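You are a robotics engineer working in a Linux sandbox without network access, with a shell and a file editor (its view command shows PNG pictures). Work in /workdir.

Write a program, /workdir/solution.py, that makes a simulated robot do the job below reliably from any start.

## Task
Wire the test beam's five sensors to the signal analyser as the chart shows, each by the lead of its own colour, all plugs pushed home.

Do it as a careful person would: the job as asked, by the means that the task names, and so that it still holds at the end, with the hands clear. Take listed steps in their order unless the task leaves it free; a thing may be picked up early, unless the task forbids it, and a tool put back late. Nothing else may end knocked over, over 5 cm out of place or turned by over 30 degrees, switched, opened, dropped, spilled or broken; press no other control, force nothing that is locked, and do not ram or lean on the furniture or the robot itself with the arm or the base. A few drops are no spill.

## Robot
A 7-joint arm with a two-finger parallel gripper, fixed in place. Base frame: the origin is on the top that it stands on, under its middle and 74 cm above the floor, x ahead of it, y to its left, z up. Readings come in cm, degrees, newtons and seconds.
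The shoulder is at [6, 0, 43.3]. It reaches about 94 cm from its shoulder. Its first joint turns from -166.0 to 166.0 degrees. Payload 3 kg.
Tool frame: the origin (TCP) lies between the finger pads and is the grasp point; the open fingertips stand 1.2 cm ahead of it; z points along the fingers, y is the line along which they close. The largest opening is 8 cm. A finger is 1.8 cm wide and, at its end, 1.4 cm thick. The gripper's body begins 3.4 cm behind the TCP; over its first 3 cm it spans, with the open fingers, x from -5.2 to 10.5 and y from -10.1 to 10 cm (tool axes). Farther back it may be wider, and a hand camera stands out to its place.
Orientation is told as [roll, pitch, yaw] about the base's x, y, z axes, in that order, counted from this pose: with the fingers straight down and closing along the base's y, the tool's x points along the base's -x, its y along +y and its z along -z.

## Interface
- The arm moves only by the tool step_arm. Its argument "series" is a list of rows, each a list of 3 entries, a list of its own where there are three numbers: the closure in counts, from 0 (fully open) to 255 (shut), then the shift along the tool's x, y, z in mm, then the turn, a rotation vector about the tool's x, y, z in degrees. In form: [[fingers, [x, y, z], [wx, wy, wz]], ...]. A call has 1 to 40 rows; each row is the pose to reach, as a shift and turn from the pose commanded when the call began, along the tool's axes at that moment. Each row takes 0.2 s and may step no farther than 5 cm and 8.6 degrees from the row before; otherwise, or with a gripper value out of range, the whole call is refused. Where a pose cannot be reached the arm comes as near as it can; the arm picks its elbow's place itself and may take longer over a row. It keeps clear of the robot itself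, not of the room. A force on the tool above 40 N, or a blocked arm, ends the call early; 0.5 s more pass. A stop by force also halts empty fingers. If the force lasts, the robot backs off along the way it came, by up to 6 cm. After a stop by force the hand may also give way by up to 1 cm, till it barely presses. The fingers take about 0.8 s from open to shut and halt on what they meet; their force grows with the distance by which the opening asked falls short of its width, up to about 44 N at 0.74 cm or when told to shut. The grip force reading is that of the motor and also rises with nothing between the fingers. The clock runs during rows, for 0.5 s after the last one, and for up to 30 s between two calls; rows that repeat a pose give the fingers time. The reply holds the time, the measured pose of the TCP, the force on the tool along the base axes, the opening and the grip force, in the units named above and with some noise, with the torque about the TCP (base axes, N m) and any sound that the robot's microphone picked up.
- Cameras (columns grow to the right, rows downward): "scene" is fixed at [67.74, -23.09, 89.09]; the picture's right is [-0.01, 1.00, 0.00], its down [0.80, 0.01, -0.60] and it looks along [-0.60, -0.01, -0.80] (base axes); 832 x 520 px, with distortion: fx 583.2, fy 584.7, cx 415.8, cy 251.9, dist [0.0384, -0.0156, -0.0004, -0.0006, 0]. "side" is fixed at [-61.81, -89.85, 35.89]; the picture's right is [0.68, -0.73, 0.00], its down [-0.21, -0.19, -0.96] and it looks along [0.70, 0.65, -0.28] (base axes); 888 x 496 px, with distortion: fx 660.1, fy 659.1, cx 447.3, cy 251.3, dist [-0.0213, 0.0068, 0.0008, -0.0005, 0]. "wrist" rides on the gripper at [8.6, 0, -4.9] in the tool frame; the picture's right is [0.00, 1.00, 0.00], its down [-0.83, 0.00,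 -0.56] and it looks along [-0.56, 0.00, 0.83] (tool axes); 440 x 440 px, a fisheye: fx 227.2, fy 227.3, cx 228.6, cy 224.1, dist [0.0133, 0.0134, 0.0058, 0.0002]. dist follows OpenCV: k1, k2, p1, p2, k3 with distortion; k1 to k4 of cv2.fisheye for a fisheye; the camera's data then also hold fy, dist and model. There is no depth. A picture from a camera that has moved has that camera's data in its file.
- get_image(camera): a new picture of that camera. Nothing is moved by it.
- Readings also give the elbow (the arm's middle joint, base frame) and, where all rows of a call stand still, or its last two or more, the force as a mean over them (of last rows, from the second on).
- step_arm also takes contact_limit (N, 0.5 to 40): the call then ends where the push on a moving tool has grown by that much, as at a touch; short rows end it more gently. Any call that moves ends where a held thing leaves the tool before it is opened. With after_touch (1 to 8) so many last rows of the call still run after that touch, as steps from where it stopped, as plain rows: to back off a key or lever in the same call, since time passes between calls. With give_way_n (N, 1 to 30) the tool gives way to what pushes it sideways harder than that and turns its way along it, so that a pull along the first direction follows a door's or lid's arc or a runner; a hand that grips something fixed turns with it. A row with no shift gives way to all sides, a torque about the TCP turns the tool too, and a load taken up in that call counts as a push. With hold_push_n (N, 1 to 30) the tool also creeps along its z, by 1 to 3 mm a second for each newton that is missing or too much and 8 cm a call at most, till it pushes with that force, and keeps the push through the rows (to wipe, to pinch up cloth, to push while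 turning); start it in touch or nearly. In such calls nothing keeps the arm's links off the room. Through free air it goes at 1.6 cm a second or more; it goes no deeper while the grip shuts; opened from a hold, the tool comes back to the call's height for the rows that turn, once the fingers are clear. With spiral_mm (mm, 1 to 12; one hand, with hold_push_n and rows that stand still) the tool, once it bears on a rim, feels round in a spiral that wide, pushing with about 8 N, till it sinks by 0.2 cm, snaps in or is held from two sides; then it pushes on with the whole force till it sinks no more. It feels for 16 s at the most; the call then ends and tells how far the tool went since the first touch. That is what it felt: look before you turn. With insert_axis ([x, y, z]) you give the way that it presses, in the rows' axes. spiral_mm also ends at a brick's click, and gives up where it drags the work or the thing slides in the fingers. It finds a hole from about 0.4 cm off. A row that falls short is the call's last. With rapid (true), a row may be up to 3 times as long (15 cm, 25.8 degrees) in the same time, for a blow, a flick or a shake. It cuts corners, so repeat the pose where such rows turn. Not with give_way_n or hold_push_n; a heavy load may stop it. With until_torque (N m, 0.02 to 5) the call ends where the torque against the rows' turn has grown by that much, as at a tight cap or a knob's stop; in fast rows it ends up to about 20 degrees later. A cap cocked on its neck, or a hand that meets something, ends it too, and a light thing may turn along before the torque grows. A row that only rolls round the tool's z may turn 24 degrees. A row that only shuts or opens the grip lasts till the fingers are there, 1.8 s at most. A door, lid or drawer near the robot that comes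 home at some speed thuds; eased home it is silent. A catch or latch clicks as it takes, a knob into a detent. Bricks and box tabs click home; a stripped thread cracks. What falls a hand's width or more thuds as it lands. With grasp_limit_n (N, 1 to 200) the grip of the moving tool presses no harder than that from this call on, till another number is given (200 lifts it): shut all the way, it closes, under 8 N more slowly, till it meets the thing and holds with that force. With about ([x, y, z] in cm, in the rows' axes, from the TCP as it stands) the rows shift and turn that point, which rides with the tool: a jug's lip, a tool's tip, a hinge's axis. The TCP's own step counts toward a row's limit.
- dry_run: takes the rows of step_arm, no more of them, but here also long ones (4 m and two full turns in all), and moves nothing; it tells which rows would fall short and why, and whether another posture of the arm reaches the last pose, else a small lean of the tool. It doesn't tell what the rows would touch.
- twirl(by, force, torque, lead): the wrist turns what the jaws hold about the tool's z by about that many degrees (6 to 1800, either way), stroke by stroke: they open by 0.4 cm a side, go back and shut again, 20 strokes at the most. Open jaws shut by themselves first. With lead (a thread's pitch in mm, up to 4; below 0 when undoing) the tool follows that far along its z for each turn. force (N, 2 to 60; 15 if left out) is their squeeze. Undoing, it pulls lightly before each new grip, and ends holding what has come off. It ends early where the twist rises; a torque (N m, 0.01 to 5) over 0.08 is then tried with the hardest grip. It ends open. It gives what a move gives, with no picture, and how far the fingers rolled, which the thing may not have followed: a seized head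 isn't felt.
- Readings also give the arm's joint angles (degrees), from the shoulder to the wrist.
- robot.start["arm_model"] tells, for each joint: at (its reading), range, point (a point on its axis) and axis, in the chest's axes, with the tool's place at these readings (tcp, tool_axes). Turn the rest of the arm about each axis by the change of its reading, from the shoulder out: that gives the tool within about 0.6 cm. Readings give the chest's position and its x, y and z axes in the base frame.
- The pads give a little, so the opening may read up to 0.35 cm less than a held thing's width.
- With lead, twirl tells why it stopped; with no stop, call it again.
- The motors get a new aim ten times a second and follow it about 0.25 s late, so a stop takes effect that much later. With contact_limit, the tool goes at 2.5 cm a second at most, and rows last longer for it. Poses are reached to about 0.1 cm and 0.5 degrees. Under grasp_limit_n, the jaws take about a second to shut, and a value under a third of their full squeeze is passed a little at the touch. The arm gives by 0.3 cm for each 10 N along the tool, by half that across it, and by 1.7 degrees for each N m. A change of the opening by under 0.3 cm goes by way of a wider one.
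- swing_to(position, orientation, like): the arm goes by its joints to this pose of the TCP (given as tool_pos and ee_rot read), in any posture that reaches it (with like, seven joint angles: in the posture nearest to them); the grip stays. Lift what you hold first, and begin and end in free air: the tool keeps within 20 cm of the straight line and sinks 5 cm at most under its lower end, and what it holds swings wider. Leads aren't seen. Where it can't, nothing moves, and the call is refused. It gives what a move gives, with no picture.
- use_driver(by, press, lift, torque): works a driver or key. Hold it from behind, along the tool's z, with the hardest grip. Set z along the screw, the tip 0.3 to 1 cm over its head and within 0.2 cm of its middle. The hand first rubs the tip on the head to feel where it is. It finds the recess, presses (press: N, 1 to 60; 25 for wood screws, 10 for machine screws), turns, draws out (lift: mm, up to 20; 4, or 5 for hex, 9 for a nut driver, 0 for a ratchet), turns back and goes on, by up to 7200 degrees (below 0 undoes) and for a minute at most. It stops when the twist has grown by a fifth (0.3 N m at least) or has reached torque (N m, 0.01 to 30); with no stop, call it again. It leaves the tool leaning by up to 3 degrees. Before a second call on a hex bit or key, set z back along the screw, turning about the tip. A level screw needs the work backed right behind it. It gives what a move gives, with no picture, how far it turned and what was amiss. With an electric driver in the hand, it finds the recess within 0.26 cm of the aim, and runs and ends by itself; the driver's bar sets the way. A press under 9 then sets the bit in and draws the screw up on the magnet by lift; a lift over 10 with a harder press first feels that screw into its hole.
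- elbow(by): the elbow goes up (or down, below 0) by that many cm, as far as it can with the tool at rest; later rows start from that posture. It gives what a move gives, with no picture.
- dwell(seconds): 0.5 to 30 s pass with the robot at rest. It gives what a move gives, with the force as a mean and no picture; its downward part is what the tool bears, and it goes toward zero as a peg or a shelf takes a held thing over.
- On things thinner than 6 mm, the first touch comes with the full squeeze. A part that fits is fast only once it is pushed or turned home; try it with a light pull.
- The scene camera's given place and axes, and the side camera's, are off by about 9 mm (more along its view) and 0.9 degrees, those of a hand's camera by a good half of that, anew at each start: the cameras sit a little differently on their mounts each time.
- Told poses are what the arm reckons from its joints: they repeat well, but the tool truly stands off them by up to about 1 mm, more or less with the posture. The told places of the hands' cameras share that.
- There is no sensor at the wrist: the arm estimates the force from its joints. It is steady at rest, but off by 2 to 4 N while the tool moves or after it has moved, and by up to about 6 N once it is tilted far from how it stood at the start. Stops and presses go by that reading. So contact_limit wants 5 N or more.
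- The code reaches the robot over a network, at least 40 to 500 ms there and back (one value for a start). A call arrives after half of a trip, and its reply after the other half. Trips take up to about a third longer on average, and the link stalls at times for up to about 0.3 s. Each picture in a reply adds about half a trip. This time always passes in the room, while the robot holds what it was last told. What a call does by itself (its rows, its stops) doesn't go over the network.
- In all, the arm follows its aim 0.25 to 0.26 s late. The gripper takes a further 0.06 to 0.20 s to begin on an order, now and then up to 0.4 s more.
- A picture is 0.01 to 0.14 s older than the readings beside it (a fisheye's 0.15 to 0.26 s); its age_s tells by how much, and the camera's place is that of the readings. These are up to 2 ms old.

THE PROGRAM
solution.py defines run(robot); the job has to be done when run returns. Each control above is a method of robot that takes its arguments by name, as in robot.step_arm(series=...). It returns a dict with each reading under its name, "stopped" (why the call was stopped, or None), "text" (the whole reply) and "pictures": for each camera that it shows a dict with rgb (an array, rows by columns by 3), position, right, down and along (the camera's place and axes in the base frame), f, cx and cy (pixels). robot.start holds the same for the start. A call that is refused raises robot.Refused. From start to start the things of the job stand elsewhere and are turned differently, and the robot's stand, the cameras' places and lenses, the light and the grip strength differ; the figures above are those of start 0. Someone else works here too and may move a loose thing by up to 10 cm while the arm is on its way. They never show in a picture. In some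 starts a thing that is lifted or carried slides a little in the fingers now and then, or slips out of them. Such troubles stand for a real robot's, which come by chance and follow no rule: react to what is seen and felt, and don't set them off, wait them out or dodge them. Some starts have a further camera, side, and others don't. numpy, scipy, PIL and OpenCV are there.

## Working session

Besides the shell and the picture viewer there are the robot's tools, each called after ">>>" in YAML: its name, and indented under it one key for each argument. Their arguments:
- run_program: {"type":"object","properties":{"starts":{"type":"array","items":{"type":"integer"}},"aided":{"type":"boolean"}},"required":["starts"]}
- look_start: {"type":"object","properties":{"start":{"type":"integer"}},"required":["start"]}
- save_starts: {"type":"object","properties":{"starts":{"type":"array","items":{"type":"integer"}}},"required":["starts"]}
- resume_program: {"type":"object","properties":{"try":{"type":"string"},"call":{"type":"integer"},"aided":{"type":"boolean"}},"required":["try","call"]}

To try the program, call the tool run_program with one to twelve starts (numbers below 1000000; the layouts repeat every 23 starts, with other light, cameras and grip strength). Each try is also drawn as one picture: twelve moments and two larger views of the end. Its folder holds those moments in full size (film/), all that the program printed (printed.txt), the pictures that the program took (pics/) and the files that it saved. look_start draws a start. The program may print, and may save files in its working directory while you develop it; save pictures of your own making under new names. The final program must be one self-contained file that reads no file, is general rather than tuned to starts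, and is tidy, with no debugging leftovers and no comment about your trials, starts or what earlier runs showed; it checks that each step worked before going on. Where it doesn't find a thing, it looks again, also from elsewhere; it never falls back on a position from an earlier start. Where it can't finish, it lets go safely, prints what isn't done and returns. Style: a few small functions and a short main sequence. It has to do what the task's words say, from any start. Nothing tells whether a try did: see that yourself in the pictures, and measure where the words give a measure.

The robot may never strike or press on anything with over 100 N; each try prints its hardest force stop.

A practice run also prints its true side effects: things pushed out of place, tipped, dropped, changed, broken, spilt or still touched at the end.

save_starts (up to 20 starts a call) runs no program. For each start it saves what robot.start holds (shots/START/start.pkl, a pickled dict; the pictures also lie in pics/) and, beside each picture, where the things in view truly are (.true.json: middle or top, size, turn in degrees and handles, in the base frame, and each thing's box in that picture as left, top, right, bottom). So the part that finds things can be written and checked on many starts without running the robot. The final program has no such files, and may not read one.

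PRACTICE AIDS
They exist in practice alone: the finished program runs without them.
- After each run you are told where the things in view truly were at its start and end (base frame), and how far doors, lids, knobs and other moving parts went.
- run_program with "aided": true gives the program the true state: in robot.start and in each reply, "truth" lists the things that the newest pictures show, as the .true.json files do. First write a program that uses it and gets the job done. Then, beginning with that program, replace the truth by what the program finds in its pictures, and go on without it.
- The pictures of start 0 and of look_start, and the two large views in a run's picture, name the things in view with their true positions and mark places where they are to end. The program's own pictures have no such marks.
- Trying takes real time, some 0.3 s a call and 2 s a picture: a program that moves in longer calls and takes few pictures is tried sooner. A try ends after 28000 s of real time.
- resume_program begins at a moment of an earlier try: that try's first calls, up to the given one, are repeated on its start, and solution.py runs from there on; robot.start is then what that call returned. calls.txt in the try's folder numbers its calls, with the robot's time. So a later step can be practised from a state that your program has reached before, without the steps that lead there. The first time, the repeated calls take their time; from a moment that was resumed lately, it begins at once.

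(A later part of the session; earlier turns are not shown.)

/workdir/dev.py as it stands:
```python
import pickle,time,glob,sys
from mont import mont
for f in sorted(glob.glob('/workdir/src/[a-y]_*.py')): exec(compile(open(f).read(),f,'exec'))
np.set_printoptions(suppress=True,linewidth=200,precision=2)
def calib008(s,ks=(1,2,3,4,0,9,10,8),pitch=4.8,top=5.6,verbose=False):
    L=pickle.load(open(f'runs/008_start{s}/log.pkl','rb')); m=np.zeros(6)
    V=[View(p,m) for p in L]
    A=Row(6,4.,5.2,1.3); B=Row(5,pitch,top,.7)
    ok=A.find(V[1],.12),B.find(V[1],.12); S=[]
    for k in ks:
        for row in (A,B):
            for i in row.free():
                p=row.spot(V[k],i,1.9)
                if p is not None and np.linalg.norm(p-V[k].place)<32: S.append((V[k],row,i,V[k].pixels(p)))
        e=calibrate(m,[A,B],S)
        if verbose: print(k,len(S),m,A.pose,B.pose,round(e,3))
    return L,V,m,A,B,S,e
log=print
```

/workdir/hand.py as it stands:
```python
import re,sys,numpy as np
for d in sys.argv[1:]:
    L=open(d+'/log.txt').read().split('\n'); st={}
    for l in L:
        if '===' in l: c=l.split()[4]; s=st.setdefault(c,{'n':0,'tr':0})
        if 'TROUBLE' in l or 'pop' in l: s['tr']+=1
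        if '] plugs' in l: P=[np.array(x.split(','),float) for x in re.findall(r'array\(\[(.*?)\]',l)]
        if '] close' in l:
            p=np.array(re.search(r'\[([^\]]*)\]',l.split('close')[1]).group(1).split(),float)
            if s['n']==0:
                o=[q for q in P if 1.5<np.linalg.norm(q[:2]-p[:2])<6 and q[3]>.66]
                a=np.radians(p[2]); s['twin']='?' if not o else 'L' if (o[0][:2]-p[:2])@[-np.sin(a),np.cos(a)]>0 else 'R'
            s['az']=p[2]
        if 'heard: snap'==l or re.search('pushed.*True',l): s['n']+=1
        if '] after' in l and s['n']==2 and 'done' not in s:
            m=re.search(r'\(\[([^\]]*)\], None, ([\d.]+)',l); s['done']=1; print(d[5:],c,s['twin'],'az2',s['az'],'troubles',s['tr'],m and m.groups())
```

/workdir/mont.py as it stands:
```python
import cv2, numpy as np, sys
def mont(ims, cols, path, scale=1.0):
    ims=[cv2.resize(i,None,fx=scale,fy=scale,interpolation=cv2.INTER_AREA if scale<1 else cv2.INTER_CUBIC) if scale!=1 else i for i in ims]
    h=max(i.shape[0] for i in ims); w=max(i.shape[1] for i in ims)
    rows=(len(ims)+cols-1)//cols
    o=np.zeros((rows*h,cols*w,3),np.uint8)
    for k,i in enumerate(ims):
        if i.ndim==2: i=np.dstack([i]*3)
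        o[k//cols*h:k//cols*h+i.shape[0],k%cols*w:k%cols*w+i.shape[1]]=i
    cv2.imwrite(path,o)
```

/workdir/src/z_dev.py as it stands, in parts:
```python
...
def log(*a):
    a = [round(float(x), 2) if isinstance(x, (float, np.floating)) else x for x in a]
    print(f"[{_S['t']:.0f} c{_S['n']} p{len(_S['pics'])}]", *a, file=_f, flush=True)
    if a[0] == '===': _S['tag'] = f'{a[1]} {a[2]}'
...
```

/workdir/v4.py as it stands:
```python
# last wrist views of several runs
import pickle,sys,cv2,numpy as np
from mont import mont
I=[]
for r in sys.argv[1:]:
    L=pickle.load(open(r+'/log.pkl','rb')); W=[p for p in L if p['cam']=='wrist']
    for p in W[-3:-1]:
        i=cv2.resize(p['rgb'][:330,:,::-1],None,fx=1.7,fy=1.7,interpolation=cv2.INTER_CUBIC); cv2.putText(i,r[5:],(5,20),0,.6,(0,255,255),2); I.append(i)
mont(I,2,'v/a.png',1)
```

View /workdir/start0/pics/000_scene.png

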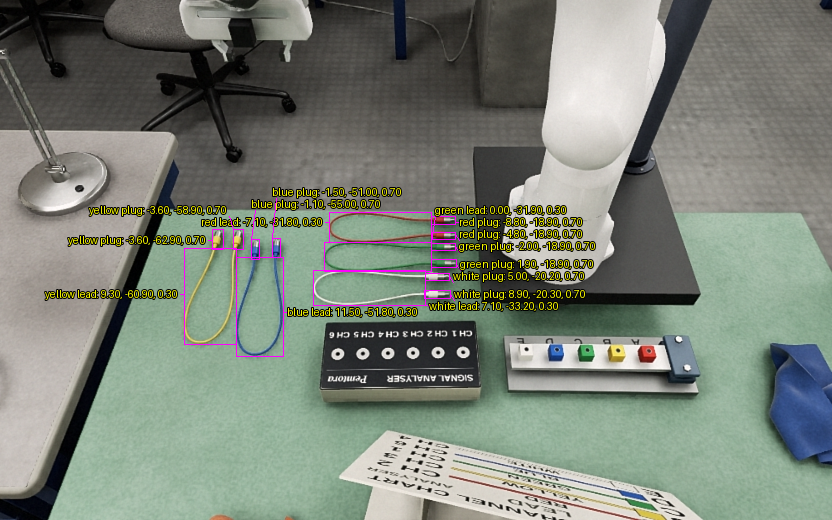

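View /workdir/runs/013_start12/film.png

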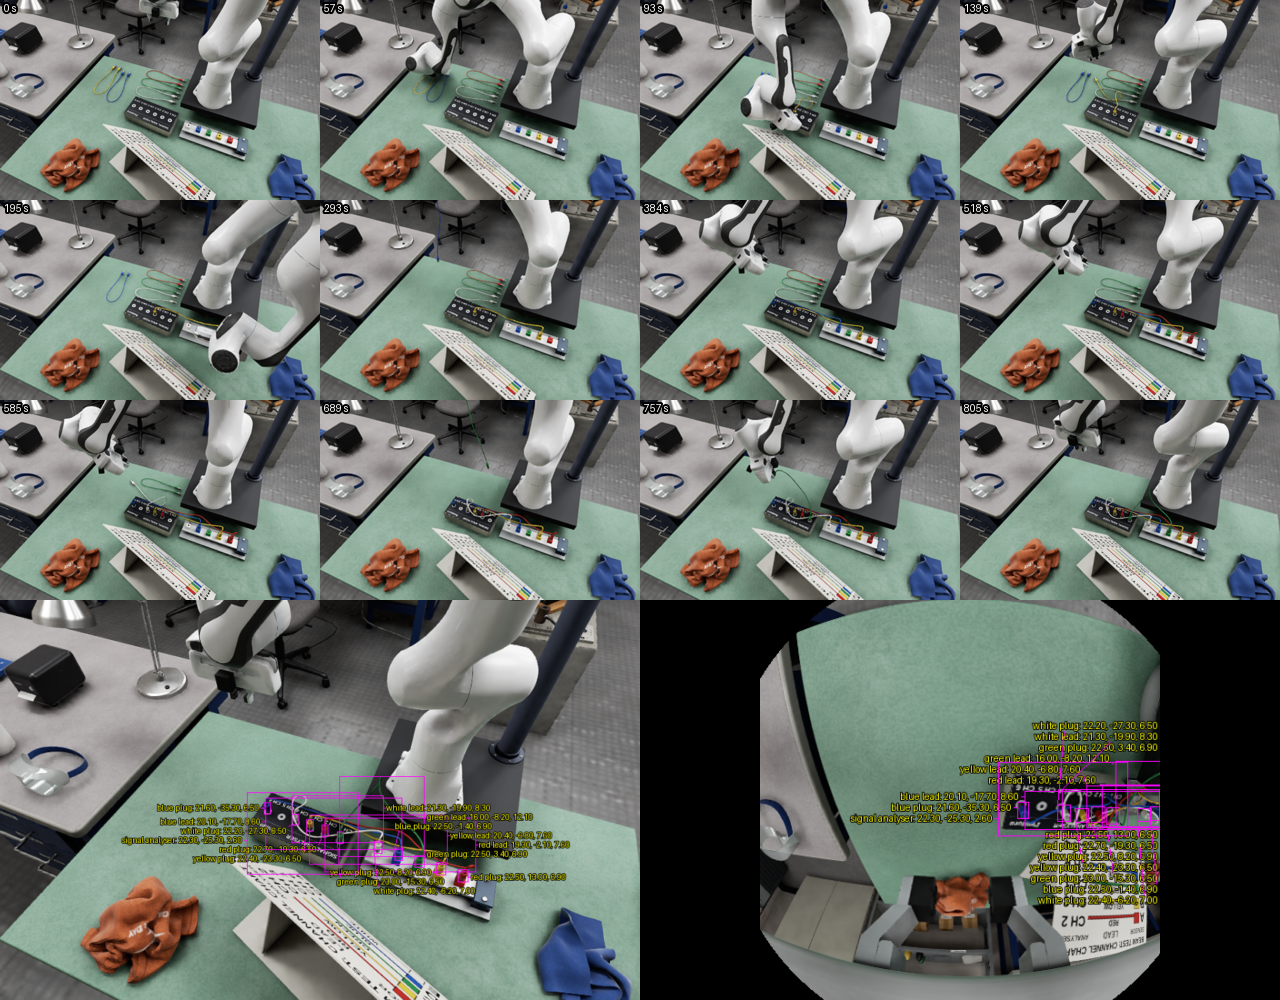

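```bash
cd /workdir && python v4.py runs/013_start12 runs/013_start19 && python hand.py runs/013_start* && python -c "import mujoco" 2>&1 | tail -1; python -c "import numba" 2>&1 | tail -1; python --version; nproc
```

```text
013_start0 yellow L az2 222.0 troubles 0 ('20.4, -7.7, 8.6', '11.2')
013_start0 red R az2 243.75 troubles 0 ('19.1, -3.2, 8.1', '11.0')
013_start0 white R az2 246.75 troubles 0 ('18.3, -16.1, 7.0', '11.1')
013_start0 green R az2 232.5 troubles 0 ('16.6, -6.3, 10.2', '11.4')
013_start12 yellow L az2 228.0 troubles 1 ('20.2, -6.8, 7.8', '10.9')
013_start12 blue ? az2 219.75 troubles 1 ('20.0, -17.7, 8.7', '11.1')
013_start12 red L az2 262.5 troubles 0 ('19.3, -2.1, 7.5', '11.0')
013_start12 white R az2 245.25 troubles 0 ('21.2, -19.6, 9.2', '11.2')
013_start12 green R az2 222.0 troubles 0 ('16.0, -8.2, 12.1', '16.9')
013_start19 yellow L az2 234.75 troubles 0 ('19.8, -7.1, 8.4', '11.2')
013_start19 blue ? az2 120.75 troubles 5 ('23.1, -19.6, 7.6', '10.9')
013_start19 red R az2 243.75 troubles 0 ('18.9, -2.5, 8.5', '11.1')
013_start19 white R az2 239.25 troubles 0 ('17.7, -15.6, 6.8', '11.1')
013_start19 green R az2 220.5 troubles 0 ('16.6, -8.2, 10.6', '14.7')
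013_start2 yellow R az2 237.0 troubles 0 ('18.6, -7.7, 10.7', '14.1')
013_start2 red L az2 266.25 troubles 0 ('18.6, -3.2, 9.3', '11.2')
013_start2 white L az2 248.25 troubles 0 ('17.6, -16.5, 6.9', '11.2')
ModuleNotFoundError: No module named 'numba'
Python 3.13.15
2
```

View /workdir/v/a.png

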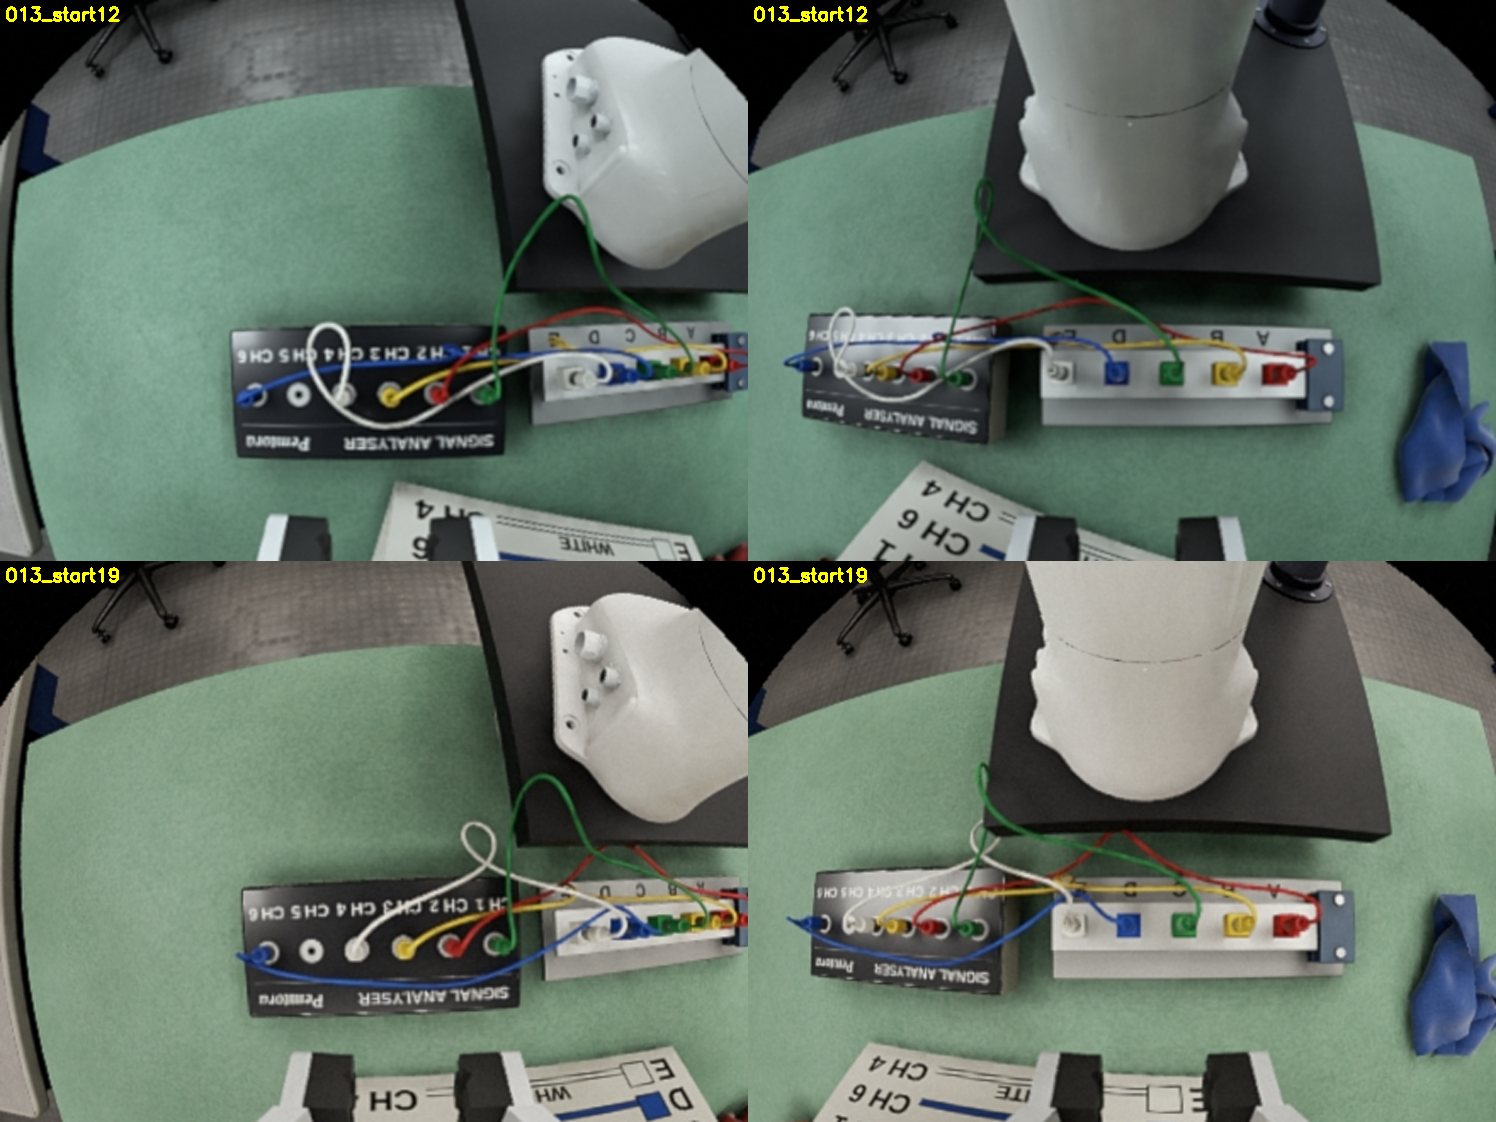

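```bash
cd /workdir && python -c "import mujoco; print(mujoco.__version__)"; python -m pip list 2>/dev/null | head -40
```

```text
3.10.0
```

```bash
cd /workdir && cat > m3.py <<'E'
import pickle,numpy as np,cv2,json
s=pickle.load(open('shots/0/start.pkl','rb')); p=s['pictures']['scene']
A=np.column_stack([p['right'],p['down'],p['along']])
x,y=np.meshgrid(np.arange(-12,26,.04),np.arange(-68,-12,.04),indexing='ij')
P=np.dstack([x,y,0*x+.2]); l=(P-p['position'])@A; u=l[...,:2]/l[...,2:]; r2=(u**2).sum(-1,keepdims=True); d=p['dist']
uv=(u*(1+d[0]*r2+d[1]*r2**2)*[p['f'],p['fy']]+[p['cx'],p['cy']]).astype(np.float32)
i=cv2.remap(np.ascontiguousarray(p['rgb'][...,::-1]),uv,None,cv2.INTER_CUBIC)
for k in range(0,i.shape[0],125): cv2.line(i,(0,k),(20,k),(0,0,0),1)
cv2.imwrite('v/a.png',i)
for t in json.load(open('shots/0/pics/000_scene.true.json')): print({k:v for k,v in t.items() if k not in('box',)})
E
ls shots/0/pics; python m3.py | cut -c1-230; cat d12.py | head -30; grep -E "after|above|spot|close" runs/013_start12/log.txt | tail -22 | cut -c1-260
```

```text
000_scene.json
000_scene.png
000_scene.true.json
000_side.json
000_side.png
000_side.true.json
000_wrist.json
000_wrist.png
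000_wrist.true.json
from dev import *
import json
def plugs_of(s):
    out={}
    for cam in ('scene','wrist','side'):
        try: T=json.load(open(f'shots/{s}/pics/000_{cam}.true.json'))['things']
        except: continue
        for t in T:
            c=t['name'].split()[0]
            if t['name'].endswith('plug'):
                if all(np.linalg.norm(np.subtract(t['centre'],p))>.2 for p in out.setdefault(c,{}).setdefault('p',[])): out[c]['p'].append(t['centre'])
            elif t['name'].endswith('lead'): out.setdefault(c,{})['lead']=t
    res={}
    for c,o in out.items():
        if 'lead' not in o or 'p' not in o: continue
        cs=np.array(o['lead']['corners']); res[c]=[]
        for p in o['p']:
            k=np.linalg.norm(cs[:,:2]-p[:2],axis=1).argmin()
            res[c].append(np.r_[p[:2],azimuth_of(np.array(p)-cs[k])%360])
    return res
if __name__=='__main__':
  for s in range(23):
    R=plugs_of(s); line=f'{s:2d} '
    for c in ('red','green','white','blue','yellow'):
        line+=f' {c[0]}:'
        for p in R.get(c,[]):
            best=[y for y in (0,10,-10,20,-20) if grasp_room(grasp_pose(p,y),OWN_STAND)>.8]
            line+=f'({p[0]:.0f},{p[1]:.0f},{p[2]:.0f})'+('' if best and best[0]==0 else f'y{best[0]}' if best else 'X')
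    print(line)
[384 c170 p32] after [ 13.87 -40.94  26.02 -51.09 -45.    -0.21] [([20.0, -17.7, 8.7], None, 11.1), ([22.5, -1.4, 6.9], 1, None), ([21.6, -35.3, 6.5], 0, None)]
[398 c177 p34] close [ -5.03 -18.7   87.75] 0.91 [-0.1  0.  -0. ] 0.04
[409 c182 p34] spot [  4.33 -45.46 235.  ]
[435 c189 p36] above [ 22.05 -19.46  16.96  11.01 -45.    -0.21] [([13.2, -34.9, 9.9], None, 20.0), ([3.3, -54.6, 1.3], 61, None), ([21.2, -19.6, 16.2], 1, None)]
[452 c196 p37] after [ 14.04 -41.06  25.88 -50.93 -45.1    0.42] [([13.4, -32.7, 4.3], None, 10.4), ([3.5, -52.0, 0.7], 90, None), ([22.7, -19.3, 6.5], 2, None)]
[476 c207 p39] close [  3.4  -52.15 262.5 ] 0.91 [ 0. -0. -0.] 0.0
[500 c217 p41] above [ 21.86  12.81  17.38  19.94 -44.8   -0.14] [([18.8, -1.8, 13.1], None, 20.6), ([21.0, 12.5, 16.4], 1, None), ([22.7, -19.3, 6.5], 1, None)]
[518 c224 p42] after [ 14.19 -41.08  25.83 -50.9  -45.2   -0.  ] [([19.3, -2.1, 7.5], None, 11.0), ([22.5, 13.0, 6.9], 2, None), ([22.7, -19.3, 6.5], 1, None)]
[533 c231 p44] close [  4.8  -18.85  90.  ] 0.88 [0.3 0.  0. ] 0.22
[544 c236 p44] spot [  4.12 -48.67 230.  ]
[569 c243 p46] above [ 21.53 -27.06  16.84 -19.05 -45.    -0.35] [([13.6, -29.5, 6.1], None, 19.7), ([20.8, -26.8, 16.0], 1, None), ([4.3, -46.0, 0.7], 90, None)]
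[585 c250 p47] after [ 13.98 -40.98  25.98 -51.14 -45.     0.14] [([12.7, -29.1, 3.7], None, 10.4), ([22.2, -27.3, 6.5], 0, None), ([3.9, -45.7, 0.7], 90, None)]
[609 c261 p49] close [  3.72 -45.52 245.25] 0.93 [ 0. -0. -0.] 0.0
[633 c271 p51] above [ 21.84  -5.98  17.46 -14.84 -45.1    0.14] [([20.4, -18.7, 12.8], None, 20.8), ([22.2, -27.3, 6.5], 0, None), ([21.0, -5.7, 16.6], 0, None)]
[649 c278 p52] after [ 13.94 -41.02  25.95 -51.2  -45.2   -0.  ] [([21.2, -19.6, 9.2], None, 11.2), ([22.2, -27.3, 6.5], 0, None), ([22.4, -6.2, 6.9], 2, None)]
[664 c285 p54] close [ -1.8  -19.35  87.  ] 0.89 [-0.  0. -0.] 0.05
[675 c290 p54] spot [ -1.55 -35.83 220.  ]
[700 c297 p56] above [ 22.24 -15.28  16.98  11.12 -45.     0.28] [([7.9, -25.1, 9.2], None, 20.0), ([21.4, -15.5, 16.2], 1, None), ([-7.5, -40.7, 1.3], 61, None)]
[717 c304 p57] after [ 13.9  -41.    26.03 -51.18 -44.9    0.28] [([8.5, -24.7, 2.8], None, 10.4), ([23.0, -15.3, 6.5], 1, None), ([-6.1, -41.7, 0.7], 90, None)]
[741 c315 p59] close [ -6.15 -41.67 222.  ] 0.93 [ 0. -0. -0.] 0.0
[766 c325 p61] above [ 21.7    3.5   17.41   0.06 -45.2    0.14] [([14.9, -8.1, 15.1], None, 21.1), ([23.0, -15.3, 6.5], 0, None), ([20.9, 3.5, 16.8], 0, None)]
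[783 c332 p62] after [ 14.03 -41.01  25.96 -51.16 -45.1   -0.14] [([16.0, -8.2, 12.1], None, 16.9), ([23.0, -15.3, 6.5], 0, None), ([22.5, 3.4, 6.9], 1, None)]Traceback (most recent call last):
  File "/workdir/m3.py", line 10, in <module>
    for t in json.load(open('shots/0/pics/000_scene.true.json')): print({k:v for k,v in t.items() if k not in('box',)})
                                                                                        ^^^^^^^
AttributeError: 'str' object has no attribute 'items'
```

View /workdir/v/a.png

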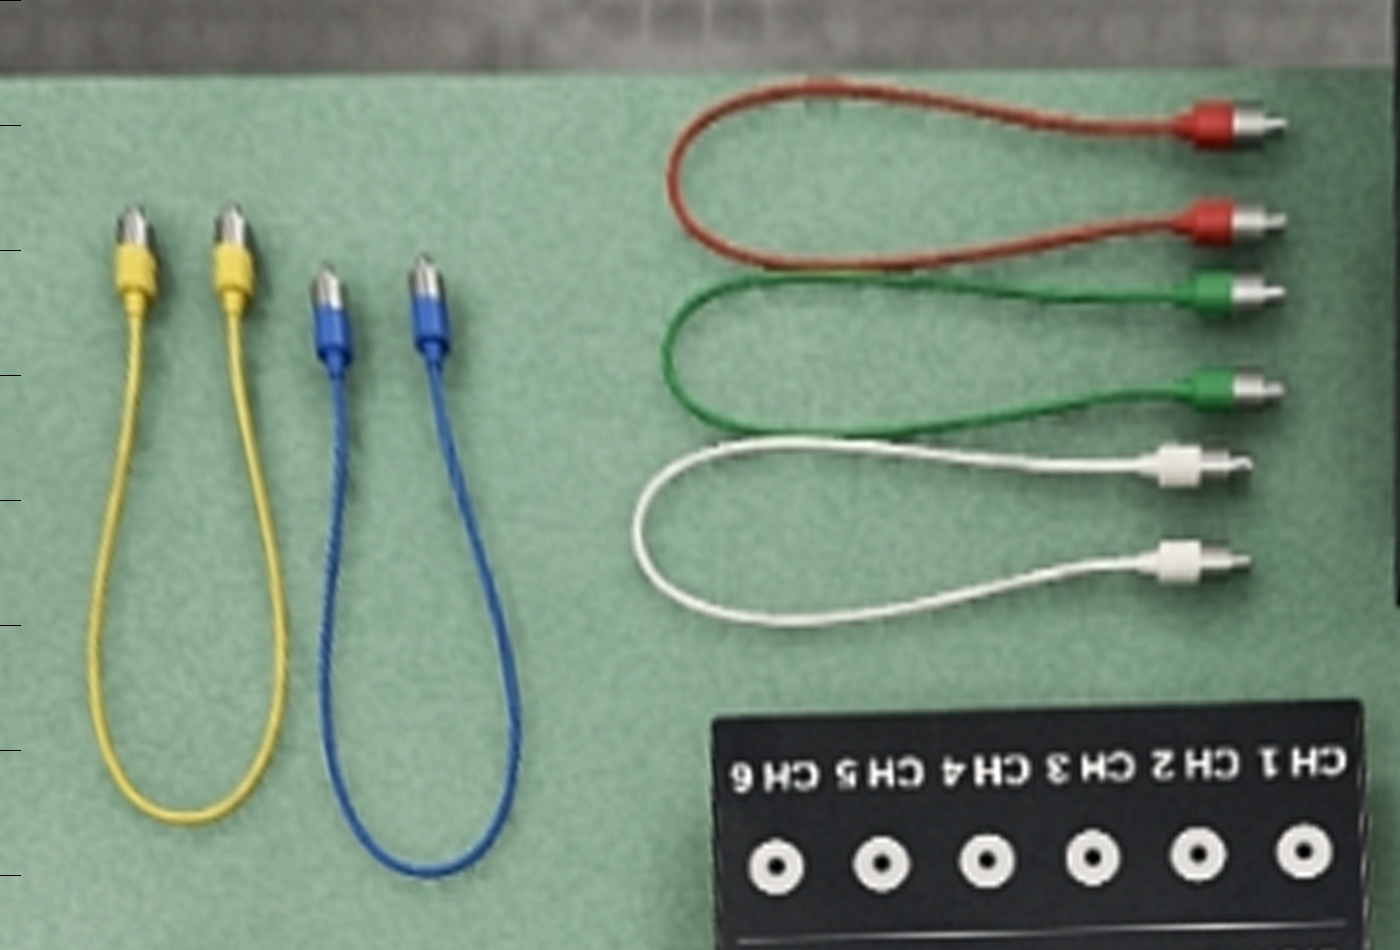

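```bash
cd /workdir && python - <<'E'
import json,pickle,numpy as np
for t in json.load(open('shots/0/pics/000_scene.true.json'))['things']:
    if 'yellow' in t['name'] or 'analyser' in t['name'] or 'beam' in t['name']: print({k:v for k,v in t.items() if k not in('box',)})
L=pickle.load(open('runs/013_start12/log.pkl','rb'))
for k,p in enumerate(L):
    if p['cam']=='scene' and 'green' in p['tag']:
        print(p['tag'],[t for t in p['truth'] if t['name']=='green lead'])
print([p['tag'] for p in L if p['cam']=='scene'])
E
```

```text
{'name': 'yellow lead', 'centre': [9.3, -60.9, 0.3], 'corners': [[-1.5, -62.9, 0.7], [17.9, -63.0, 0.2], [17.9, -58.8, 0.2], [-1.5, -58.9, 0.7]], 'top_z': 0.7}
{'name': 'yellow plug', 'centre': [-3.6, -62.9, 0.7], 'size': [1.4, 1.4, 4.6], 'yaw': -90.0, 'tilt': 90, 'foot_top_z': [0.0, 1.4]}
{'name': 'yellow plug', 'centre': [-3.6, -58.9, 0.7], 'size': [1.4, 1.4, 4.6], 'yaw': 90.0, 'tilt': 90, 'foot_top_z': [0.0, 1.4]}
55 green 0 above [{'name': 'green lead', 'centre': [7.9, -25.1, 9.2], 'corners': [[-6.2, -39.5, 2.3], [21.4, -15.5, 18.3], [21.4, -15.5, 18.3], [-6.2, -39.5, 2.3]], 'top_z': 20.0}]
56 green 0 after [{'name': 'green lead', 'centre': [8.5, -24.7, 2.8], 'corners': [[-4.5, -40.4, 0.7], [23.0, -15.3, 8.6], [22.9, -15.3, 9.9], [-4.5, -40.4, 0.7]], 'top_z': 10.4}]
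60 green 0 above [{'name': 'green lead', 'centre': [14.9, -8.1, 15.1], 'corners': [[7.8, -10.8, 15.2], [23.0, -15.3, 8.6], [20.9, 3.5, 18.8], [17.3, 1.4, 20.4]], 'top_z': 21.1}]
61 green 0 after [{'name': 'green lead', 'centre': [16.0, -8.2, 12.1], 'corners': [[9.1, -10.6, 13.5], [23.0, -15.3, 8.6], [22.5, 3.4, 9.0], [19.7, 1.8, 11.6]], 'top_z': 16.9}]
66 green 0 end [{'name': 'green lead', 'centre': [16.0, -8.2, 12.1], 'corners': [[9.1, -10.6, 13.5], [23.0, -15.3, 8.6], [22.5, 3.4, 9.0], [19.7, 1.8, 11.6]], 'top_z': 16.9}]
['9 yellow 0 above', '10 yellow 0 after', '13 yellow 0 after', '17 yellow 1 above', '18 yellow 1 after', '21 blue 0 after', '25 blue 1 above', '26 blue 1 after', '30 blue 1 above', '31 blue 1 after', '35 red 0 above', '36 red 0 after', '40 red 0 above', '41 red 0 after', '45 white 0 above', '46 white 0 after', '50 white 0 above', '51 white 0 after', '55 green 0 above', '56 green 0 after', '60 green 0 above', '61 green 0 after', '66 green 0 end']
```

```bash
cd /workdir && cat dev.py mont.py base.py | head -70; python - <<'E'
import json
for s in range(23):
    o={}
    for cam in ('scene','wrist','side'):
        try: T=json.load(open(f'/workdir/shots/{s}/pics/000_{cam}.true.json'))['things']
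        except: continue
        for t in T:
            if 'plug' not in t['name'] and 'lead' not in t['name']: o[t['name']]=(t.get('centre'),t.get('yaw'))
    print(s,o)
E
python d12.py
```

```text
import pickle,time,glob,sys
from mont import mont
for f in sorted(glob.glob('/workdir/src/[a-y]_*.py')): exec(compile(open(f).read(),f,'exec'))
np.set_printoptions(suppress=True,linewidth=200,precision=2)
def calib008(s,ks=(1,2,3,4,0,9,10,8),pitch=4.8,top=5.6,verbose=False):
    L=pickle.load(open(f'runs/008_start{s}/log.pkl','rb')); m=np.zeros(6)
    V=[View(p,m) for p in L]
    A=Row(6,4.,5.2,1.3); B=Row(5,pitch,top,.7)
    ok=A.find(V[1],.12),B.find(V[1],.12); S=[]
    for k in ks:
        for row in (A,B):
            for i in row.free():
                p=row.spot(V[k],i,1.9)
                if p is not None and np.linalg.norm(p-V[k].place)<32: S.append((V[k],row,i,V[k].pixels(p)))
        e=calibrate(m,[A,B],S)
        if verbose: print(k,len(S),m,A.pose,B.pose,round(e,3))
    return L,V,m,A,B,S,e
log=print
import cv2, numpy as np, sys
def mont(ims, cols, path, scale=1.0):
    ims=[cv2.resize(i,None,fx=scale,fy=scale,interpolation=cv2.INTER_AREA if scale<1 else cv2.INTER_CUBIC) if scale!=1 else i for i in ims]
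    h=max(i.shape[0] for i in ims); w=max(i.shape[1] for i in ims)
    rows=(len(ims)+cols-1)//cols
    o=np.zeros((rows*h,cols*w,3),np.uint8)
    for k,i in enumerate(ims):
        if i.ndim==2: i=np.dstack([i]*3)
        o[k//cols*h:k//cols*h+i.shape[0],k%cols*w:k%cols*w+i.shape[1]]=i
    cv2.imwrite(path,o)
import numpy as np, cv2, pickle, time
from scipy.spatial.transform import Rotation as Rot
DOWN=np.diag([-1.,1.,-1.])
UP=np.array([0,0,1.])
def unit(v):
    v=np.asarray(v,float); return v/np.linalg.norm(v,axis=-1,keepdims=True)
def rot(v): return cv2.Rodrigues(np.asarray(v,float))[0]
def rotvec(R): return Rot.from_matrix(R).as_rotvec()
def pose_of(r):
    return np.array(r['tool_pos'],float), Rot.from_euler('xyz',r['ee_rot'],degrees=True).as_matrix()@DOWN
def euler_of(R): return Rot.from_matrix(R@DOWN).as_euler('xyz',degrees=True)
def frame(az,tilt):
    """tool x heads to azimuth az (deg); tilt>0 raises the camera side (fingers point towards az)."""
    a,t=np.radians([az,tilt]); h=np.array([np.cos(a),np.sin(a),0])
    z=np.sin(t)*h-np.cos(t)*UP; x=np.cos(t)*h+np.sin(t)*UP
    return np.column_stack([x,np.cross(z,x),z])
class Kin:
    def __init__(s,start):
        m=start['arm_model']; c=np.array(start['chest position'])
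        s.at=np.radians(m['at']); s.lim=np.radians(m['range']); s.pt=np.array(m['point'])+c; s.ax=unit(m['axis'])
        s.tcp=np.array(m['tcp'])+c; s.R=np.array(m['tool_axes']).T
    def fk(s,q):
        R=np.eye(3); t=np.zeros(3); P=[];A=[]
        for i in range(7):
            P.append(R@s.pt[i]+t); A.append(R@s.ax[i])
            Ri=rot(s.ax[i]*(q[i]-s.at[i]))
            t=t+R@(s.pt[i]-Ri@s.pt[i]); R=R@Ri
        return R@s.tcp+t,R@s.R,np.array(P),np.array(A)
    def ik(s,p,R,q,n=100):
        q=np.array(q,float)
        for _ in range(n):
            p0,R0,P,A=s.fk(q)
            e=np.r_[p-p0,30*rotvec(R@R0.T)]
            if np.linalg.norm(e)<.02: return q,True
            J=np.vstack([np.cross(A,p0-P).T,30*A.T])
            free=np.ones(7)
            for _ in range(3):
                Jf=J*free
                dq=Jf.T@np.linalg.solve(Jf@Jf.T+1*np.eye(6),e)
                hit=((q<=s.lim[:,0])&(dq<0))|((q>=s.lim[:,1])&(dq>0))
                if not hit.any(): break
                free[hit]=0
0 {}
1 {'signal analyser': ([23.4, -24.4, 2.6], -91.0)}
2 {'signal analyser': ([22.7, -25.5, 2.6], -89.0)}
3 {}
4 {'signal analyser': ([22.3, -26.1, 2.6], -93.0)}
5 {'signal analyser': ([22.3, -23.8, 2.6], -90.0)}
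6 {'signal analyser': ([23.0, -26.0, 2.6], -90.0)}
7 {'signal analyser': ([22.9, -30.8, 2.6], -108.0)}
8 {}
9 {}
10 {'signal analyser': ([22.0, -25.7, 2.6], -92.0)}
11 {'signal analyser': ([23.0, -31.0, 2.6], -90.0)}
12 {}
13 {'signal analyser': ([22.2, -24.3, 2.6], -88.0)}
14 {'signal analyser': ([23.0, -26.0, 2.6], -90.0)}
15 {'signal analyser': ([22.5, -24.9, 2.6], -101.0)}
16 {}
17 {'channel chart': ([46.9, -19.5, 13.3], -89.0)}
18 {'signal analyser': ([23.1, -25.3, 2.6], -69.0)}
19 {'signal analyser': ([22.3, -25.2, 2.6], -93.0)}
20 {'signal analyser': ([22.7, -26.2, 2.6], -81.0)}
21 {'signal analyser': ([23.5, -26.7, 2.6], -81.0)}
22 {'signal analyser': ([23.3, -24.5, 2.6], -89.0)}
 0  r:(-9,-19,90)(-5,-19,90) g:(-2,-19,90)(2,-19,90) w:(5,-20,90)(9,-20,90) b:(-1,-55,185)(-2,-51,185) y:(-4,-63,180)(-4,-59,180)
 1  r:(-9,-17,87)(-5,-17,87) g:(-2,-19,90)(2,-19,87) w:(5,-17,90)(9,-17,90) b:(5,-56,200)(4,-52,202) y:(-4,-63,180)(-4,-59,180)
 2  r:(-9,-19,90)(-5,-19,90) g:(-2,-19,90)(2,-19,90) w:(5,-19,90)(9,-19,90) b:(-1,-55,180)(-1,-51,183) y:(2,-63,180)(2,-59,177)
 3  r:(-9,-19,90)(-5,-19,90) g:(-2,-19,90)(2,-19,90) w:(5,-19,90)(9,-19,90) b:(-1,-54,139)(2,-51,139) y:(6,-63,166)(8,-59,166)
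 4  r:(-9,-19,90)(-5,-19,90) g:(-2,-19,90)(2,-19,90) w:(5,-19,90)(9,-19,90) b:(-0,-55,174)(0,-52,174) y:(-4,-63,180)(-4,-59,180)
 5  r:(-9,-19,90)(-5,-19,90) g:(-2,-19,90)(2,-19,90) w:(5,-19,90)(9,-19,90) b:(8,-56,207)(6,-52,205) y:(-4,-63,180)(-4,-59,180)
 6  r:(-9,-19,90)(-5,-19,90) g:(-2,-19,90)(2,-19,90) w:(5,-19,90)(9,-19,90) b:(-1,-56,171)(0,-52,171) y:(-2,-63,174)(-2,-59,174)
 7  r:(-9,-24,90)(-5,-24,90) g:(-2,-24,90)(2,-24,90) w:(5,-24,90)(9,-24,90) b:(4,-61,163)(5,-58,163) y:(-4,-68,180)(-4,-64,180)
 8  r:(-9,-19,90)(-5,-19,90) g:(-2,-19,90)(2,-19,90) w:(5,-19,90)(9,-19,90) b:(-3,-55,175)(-3,-51,177) y:(-4,-63,180)(-4,-59,180)
 9  r:(-9,-24,90)(-5,-24,90) g:(-2,-24,90)(2,-24,90) w:(5,-24,90)(9,-24,90) b:(-1,-62,163)(0,-58,161) y:(7,-68,180)(7,-62,169)
10  r:(-9,-19,90)(-5,-19,90) g:(-2,-19,90)(2,-19,90) w:(5,-19,90)(9,-19,90) b:(6,-56,200)(5,-52,203) y:(-4,-63,180)(-4,-59,180)
11  r:(-9,-22,90)(-5,-22,87) g:(-2,-24,90)(2,-24,90) w:(5,-23,90)(9,-24,90) b:(5,-60,175)(5,-56,175) y:(-4,-68,180)(-4,-64,180)
12  r:(-9,-19,90)(-5,-19,90) g:(-2,-19,90)(2,-19,90) w:(5,-19,90)(9,-19,90) b:(-1,-55,186)(-2,-51,185) y:(-4,-63,180)(-4,-59,180)
13  r:(-9,-19,90)(-5,-19,90) g:(-2,-19,90)(2,-19,90) w:(5,-19,90)(9,-19,90) b:(2,-55,193)(2,-51,191) y:(-4,-63,180)(-4,-59,180)
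14  r:(-9,-19,90)(-5,-19,90) g:(-2,-19,90)(2,-19,90) w:(5,-19,90)(9,-19,90) b:(4,-55,202)(3,-51,202) y:(-4,-63,180)(-3,-59,180)
15  r:(-9,-18,90)(-5,-19,90) g:(-2,-19,90)(2,-19,90) w:(5,-19,90)(9,-19,90) b:(4,-56,160)(6,-52,160) y:(-4,-63,180)(-4,-59,180)
16  r:(-9,-19,90)(-5,-19,90) g:(-2,-19,90)(2,-19,87) w:(5,-19,90)(9,-19,90) b:(-3,-55,188)(-3,-51,189) y:(6,-63,183)(6,-59,183)
17  r:(-9,-24,90)(-5,-24,90) g:(-4,-17,63)y10(-0,-19,61) w:(5,-25,90)(9,-25,90) b:(7,-60,149)(9,-57,151) y:(-4,-68,180)(-4,-64,180)
18  r:(-9,-19,90)(-5,-19,90) g:(-2,-19,90)(2,-19,90) w:(5,-19,90)(9,-19,90) b:(-3,-56,172)(-2,-52,172) y:(4,-62,157)(5,-59,157)
19  r:(-9,-19,90)(-5,-19,90) g:(-2,-19,90)(2,-19,90) w:(5,-21,90)(9,-21,90) b:(-3,-55,180)(-3,-51,177) y:(-4,-63,180)(-4,-59,180)
20  r:(-9,-19,90)(-5,-19,90) g:(-2,-19,90)(2,-19,87) w:(5,-19,90)(9,-19,90) b:(-3,-56,180)(-4,-52,180) y:(4,-63,203)(3,-59,202)
21  r:(-9,-19,90)(-5,-19,90) g:(-2,-19,90)(2,-19,87) w:(5,-19,90)(9,-19,90) b:(5,-56,155)(6,-52,153) y:(-4,-63,180)(-4,-59,180)
22  r:(-9,-19,90)(-5,-19,90) g:(-2,-19,90)(2,-19,90) w:(5,-17,87)(9,-17,90) b:(4,-57,197)(2,-53,199) y:(-4,-63,180)(-4,-59,180)
```

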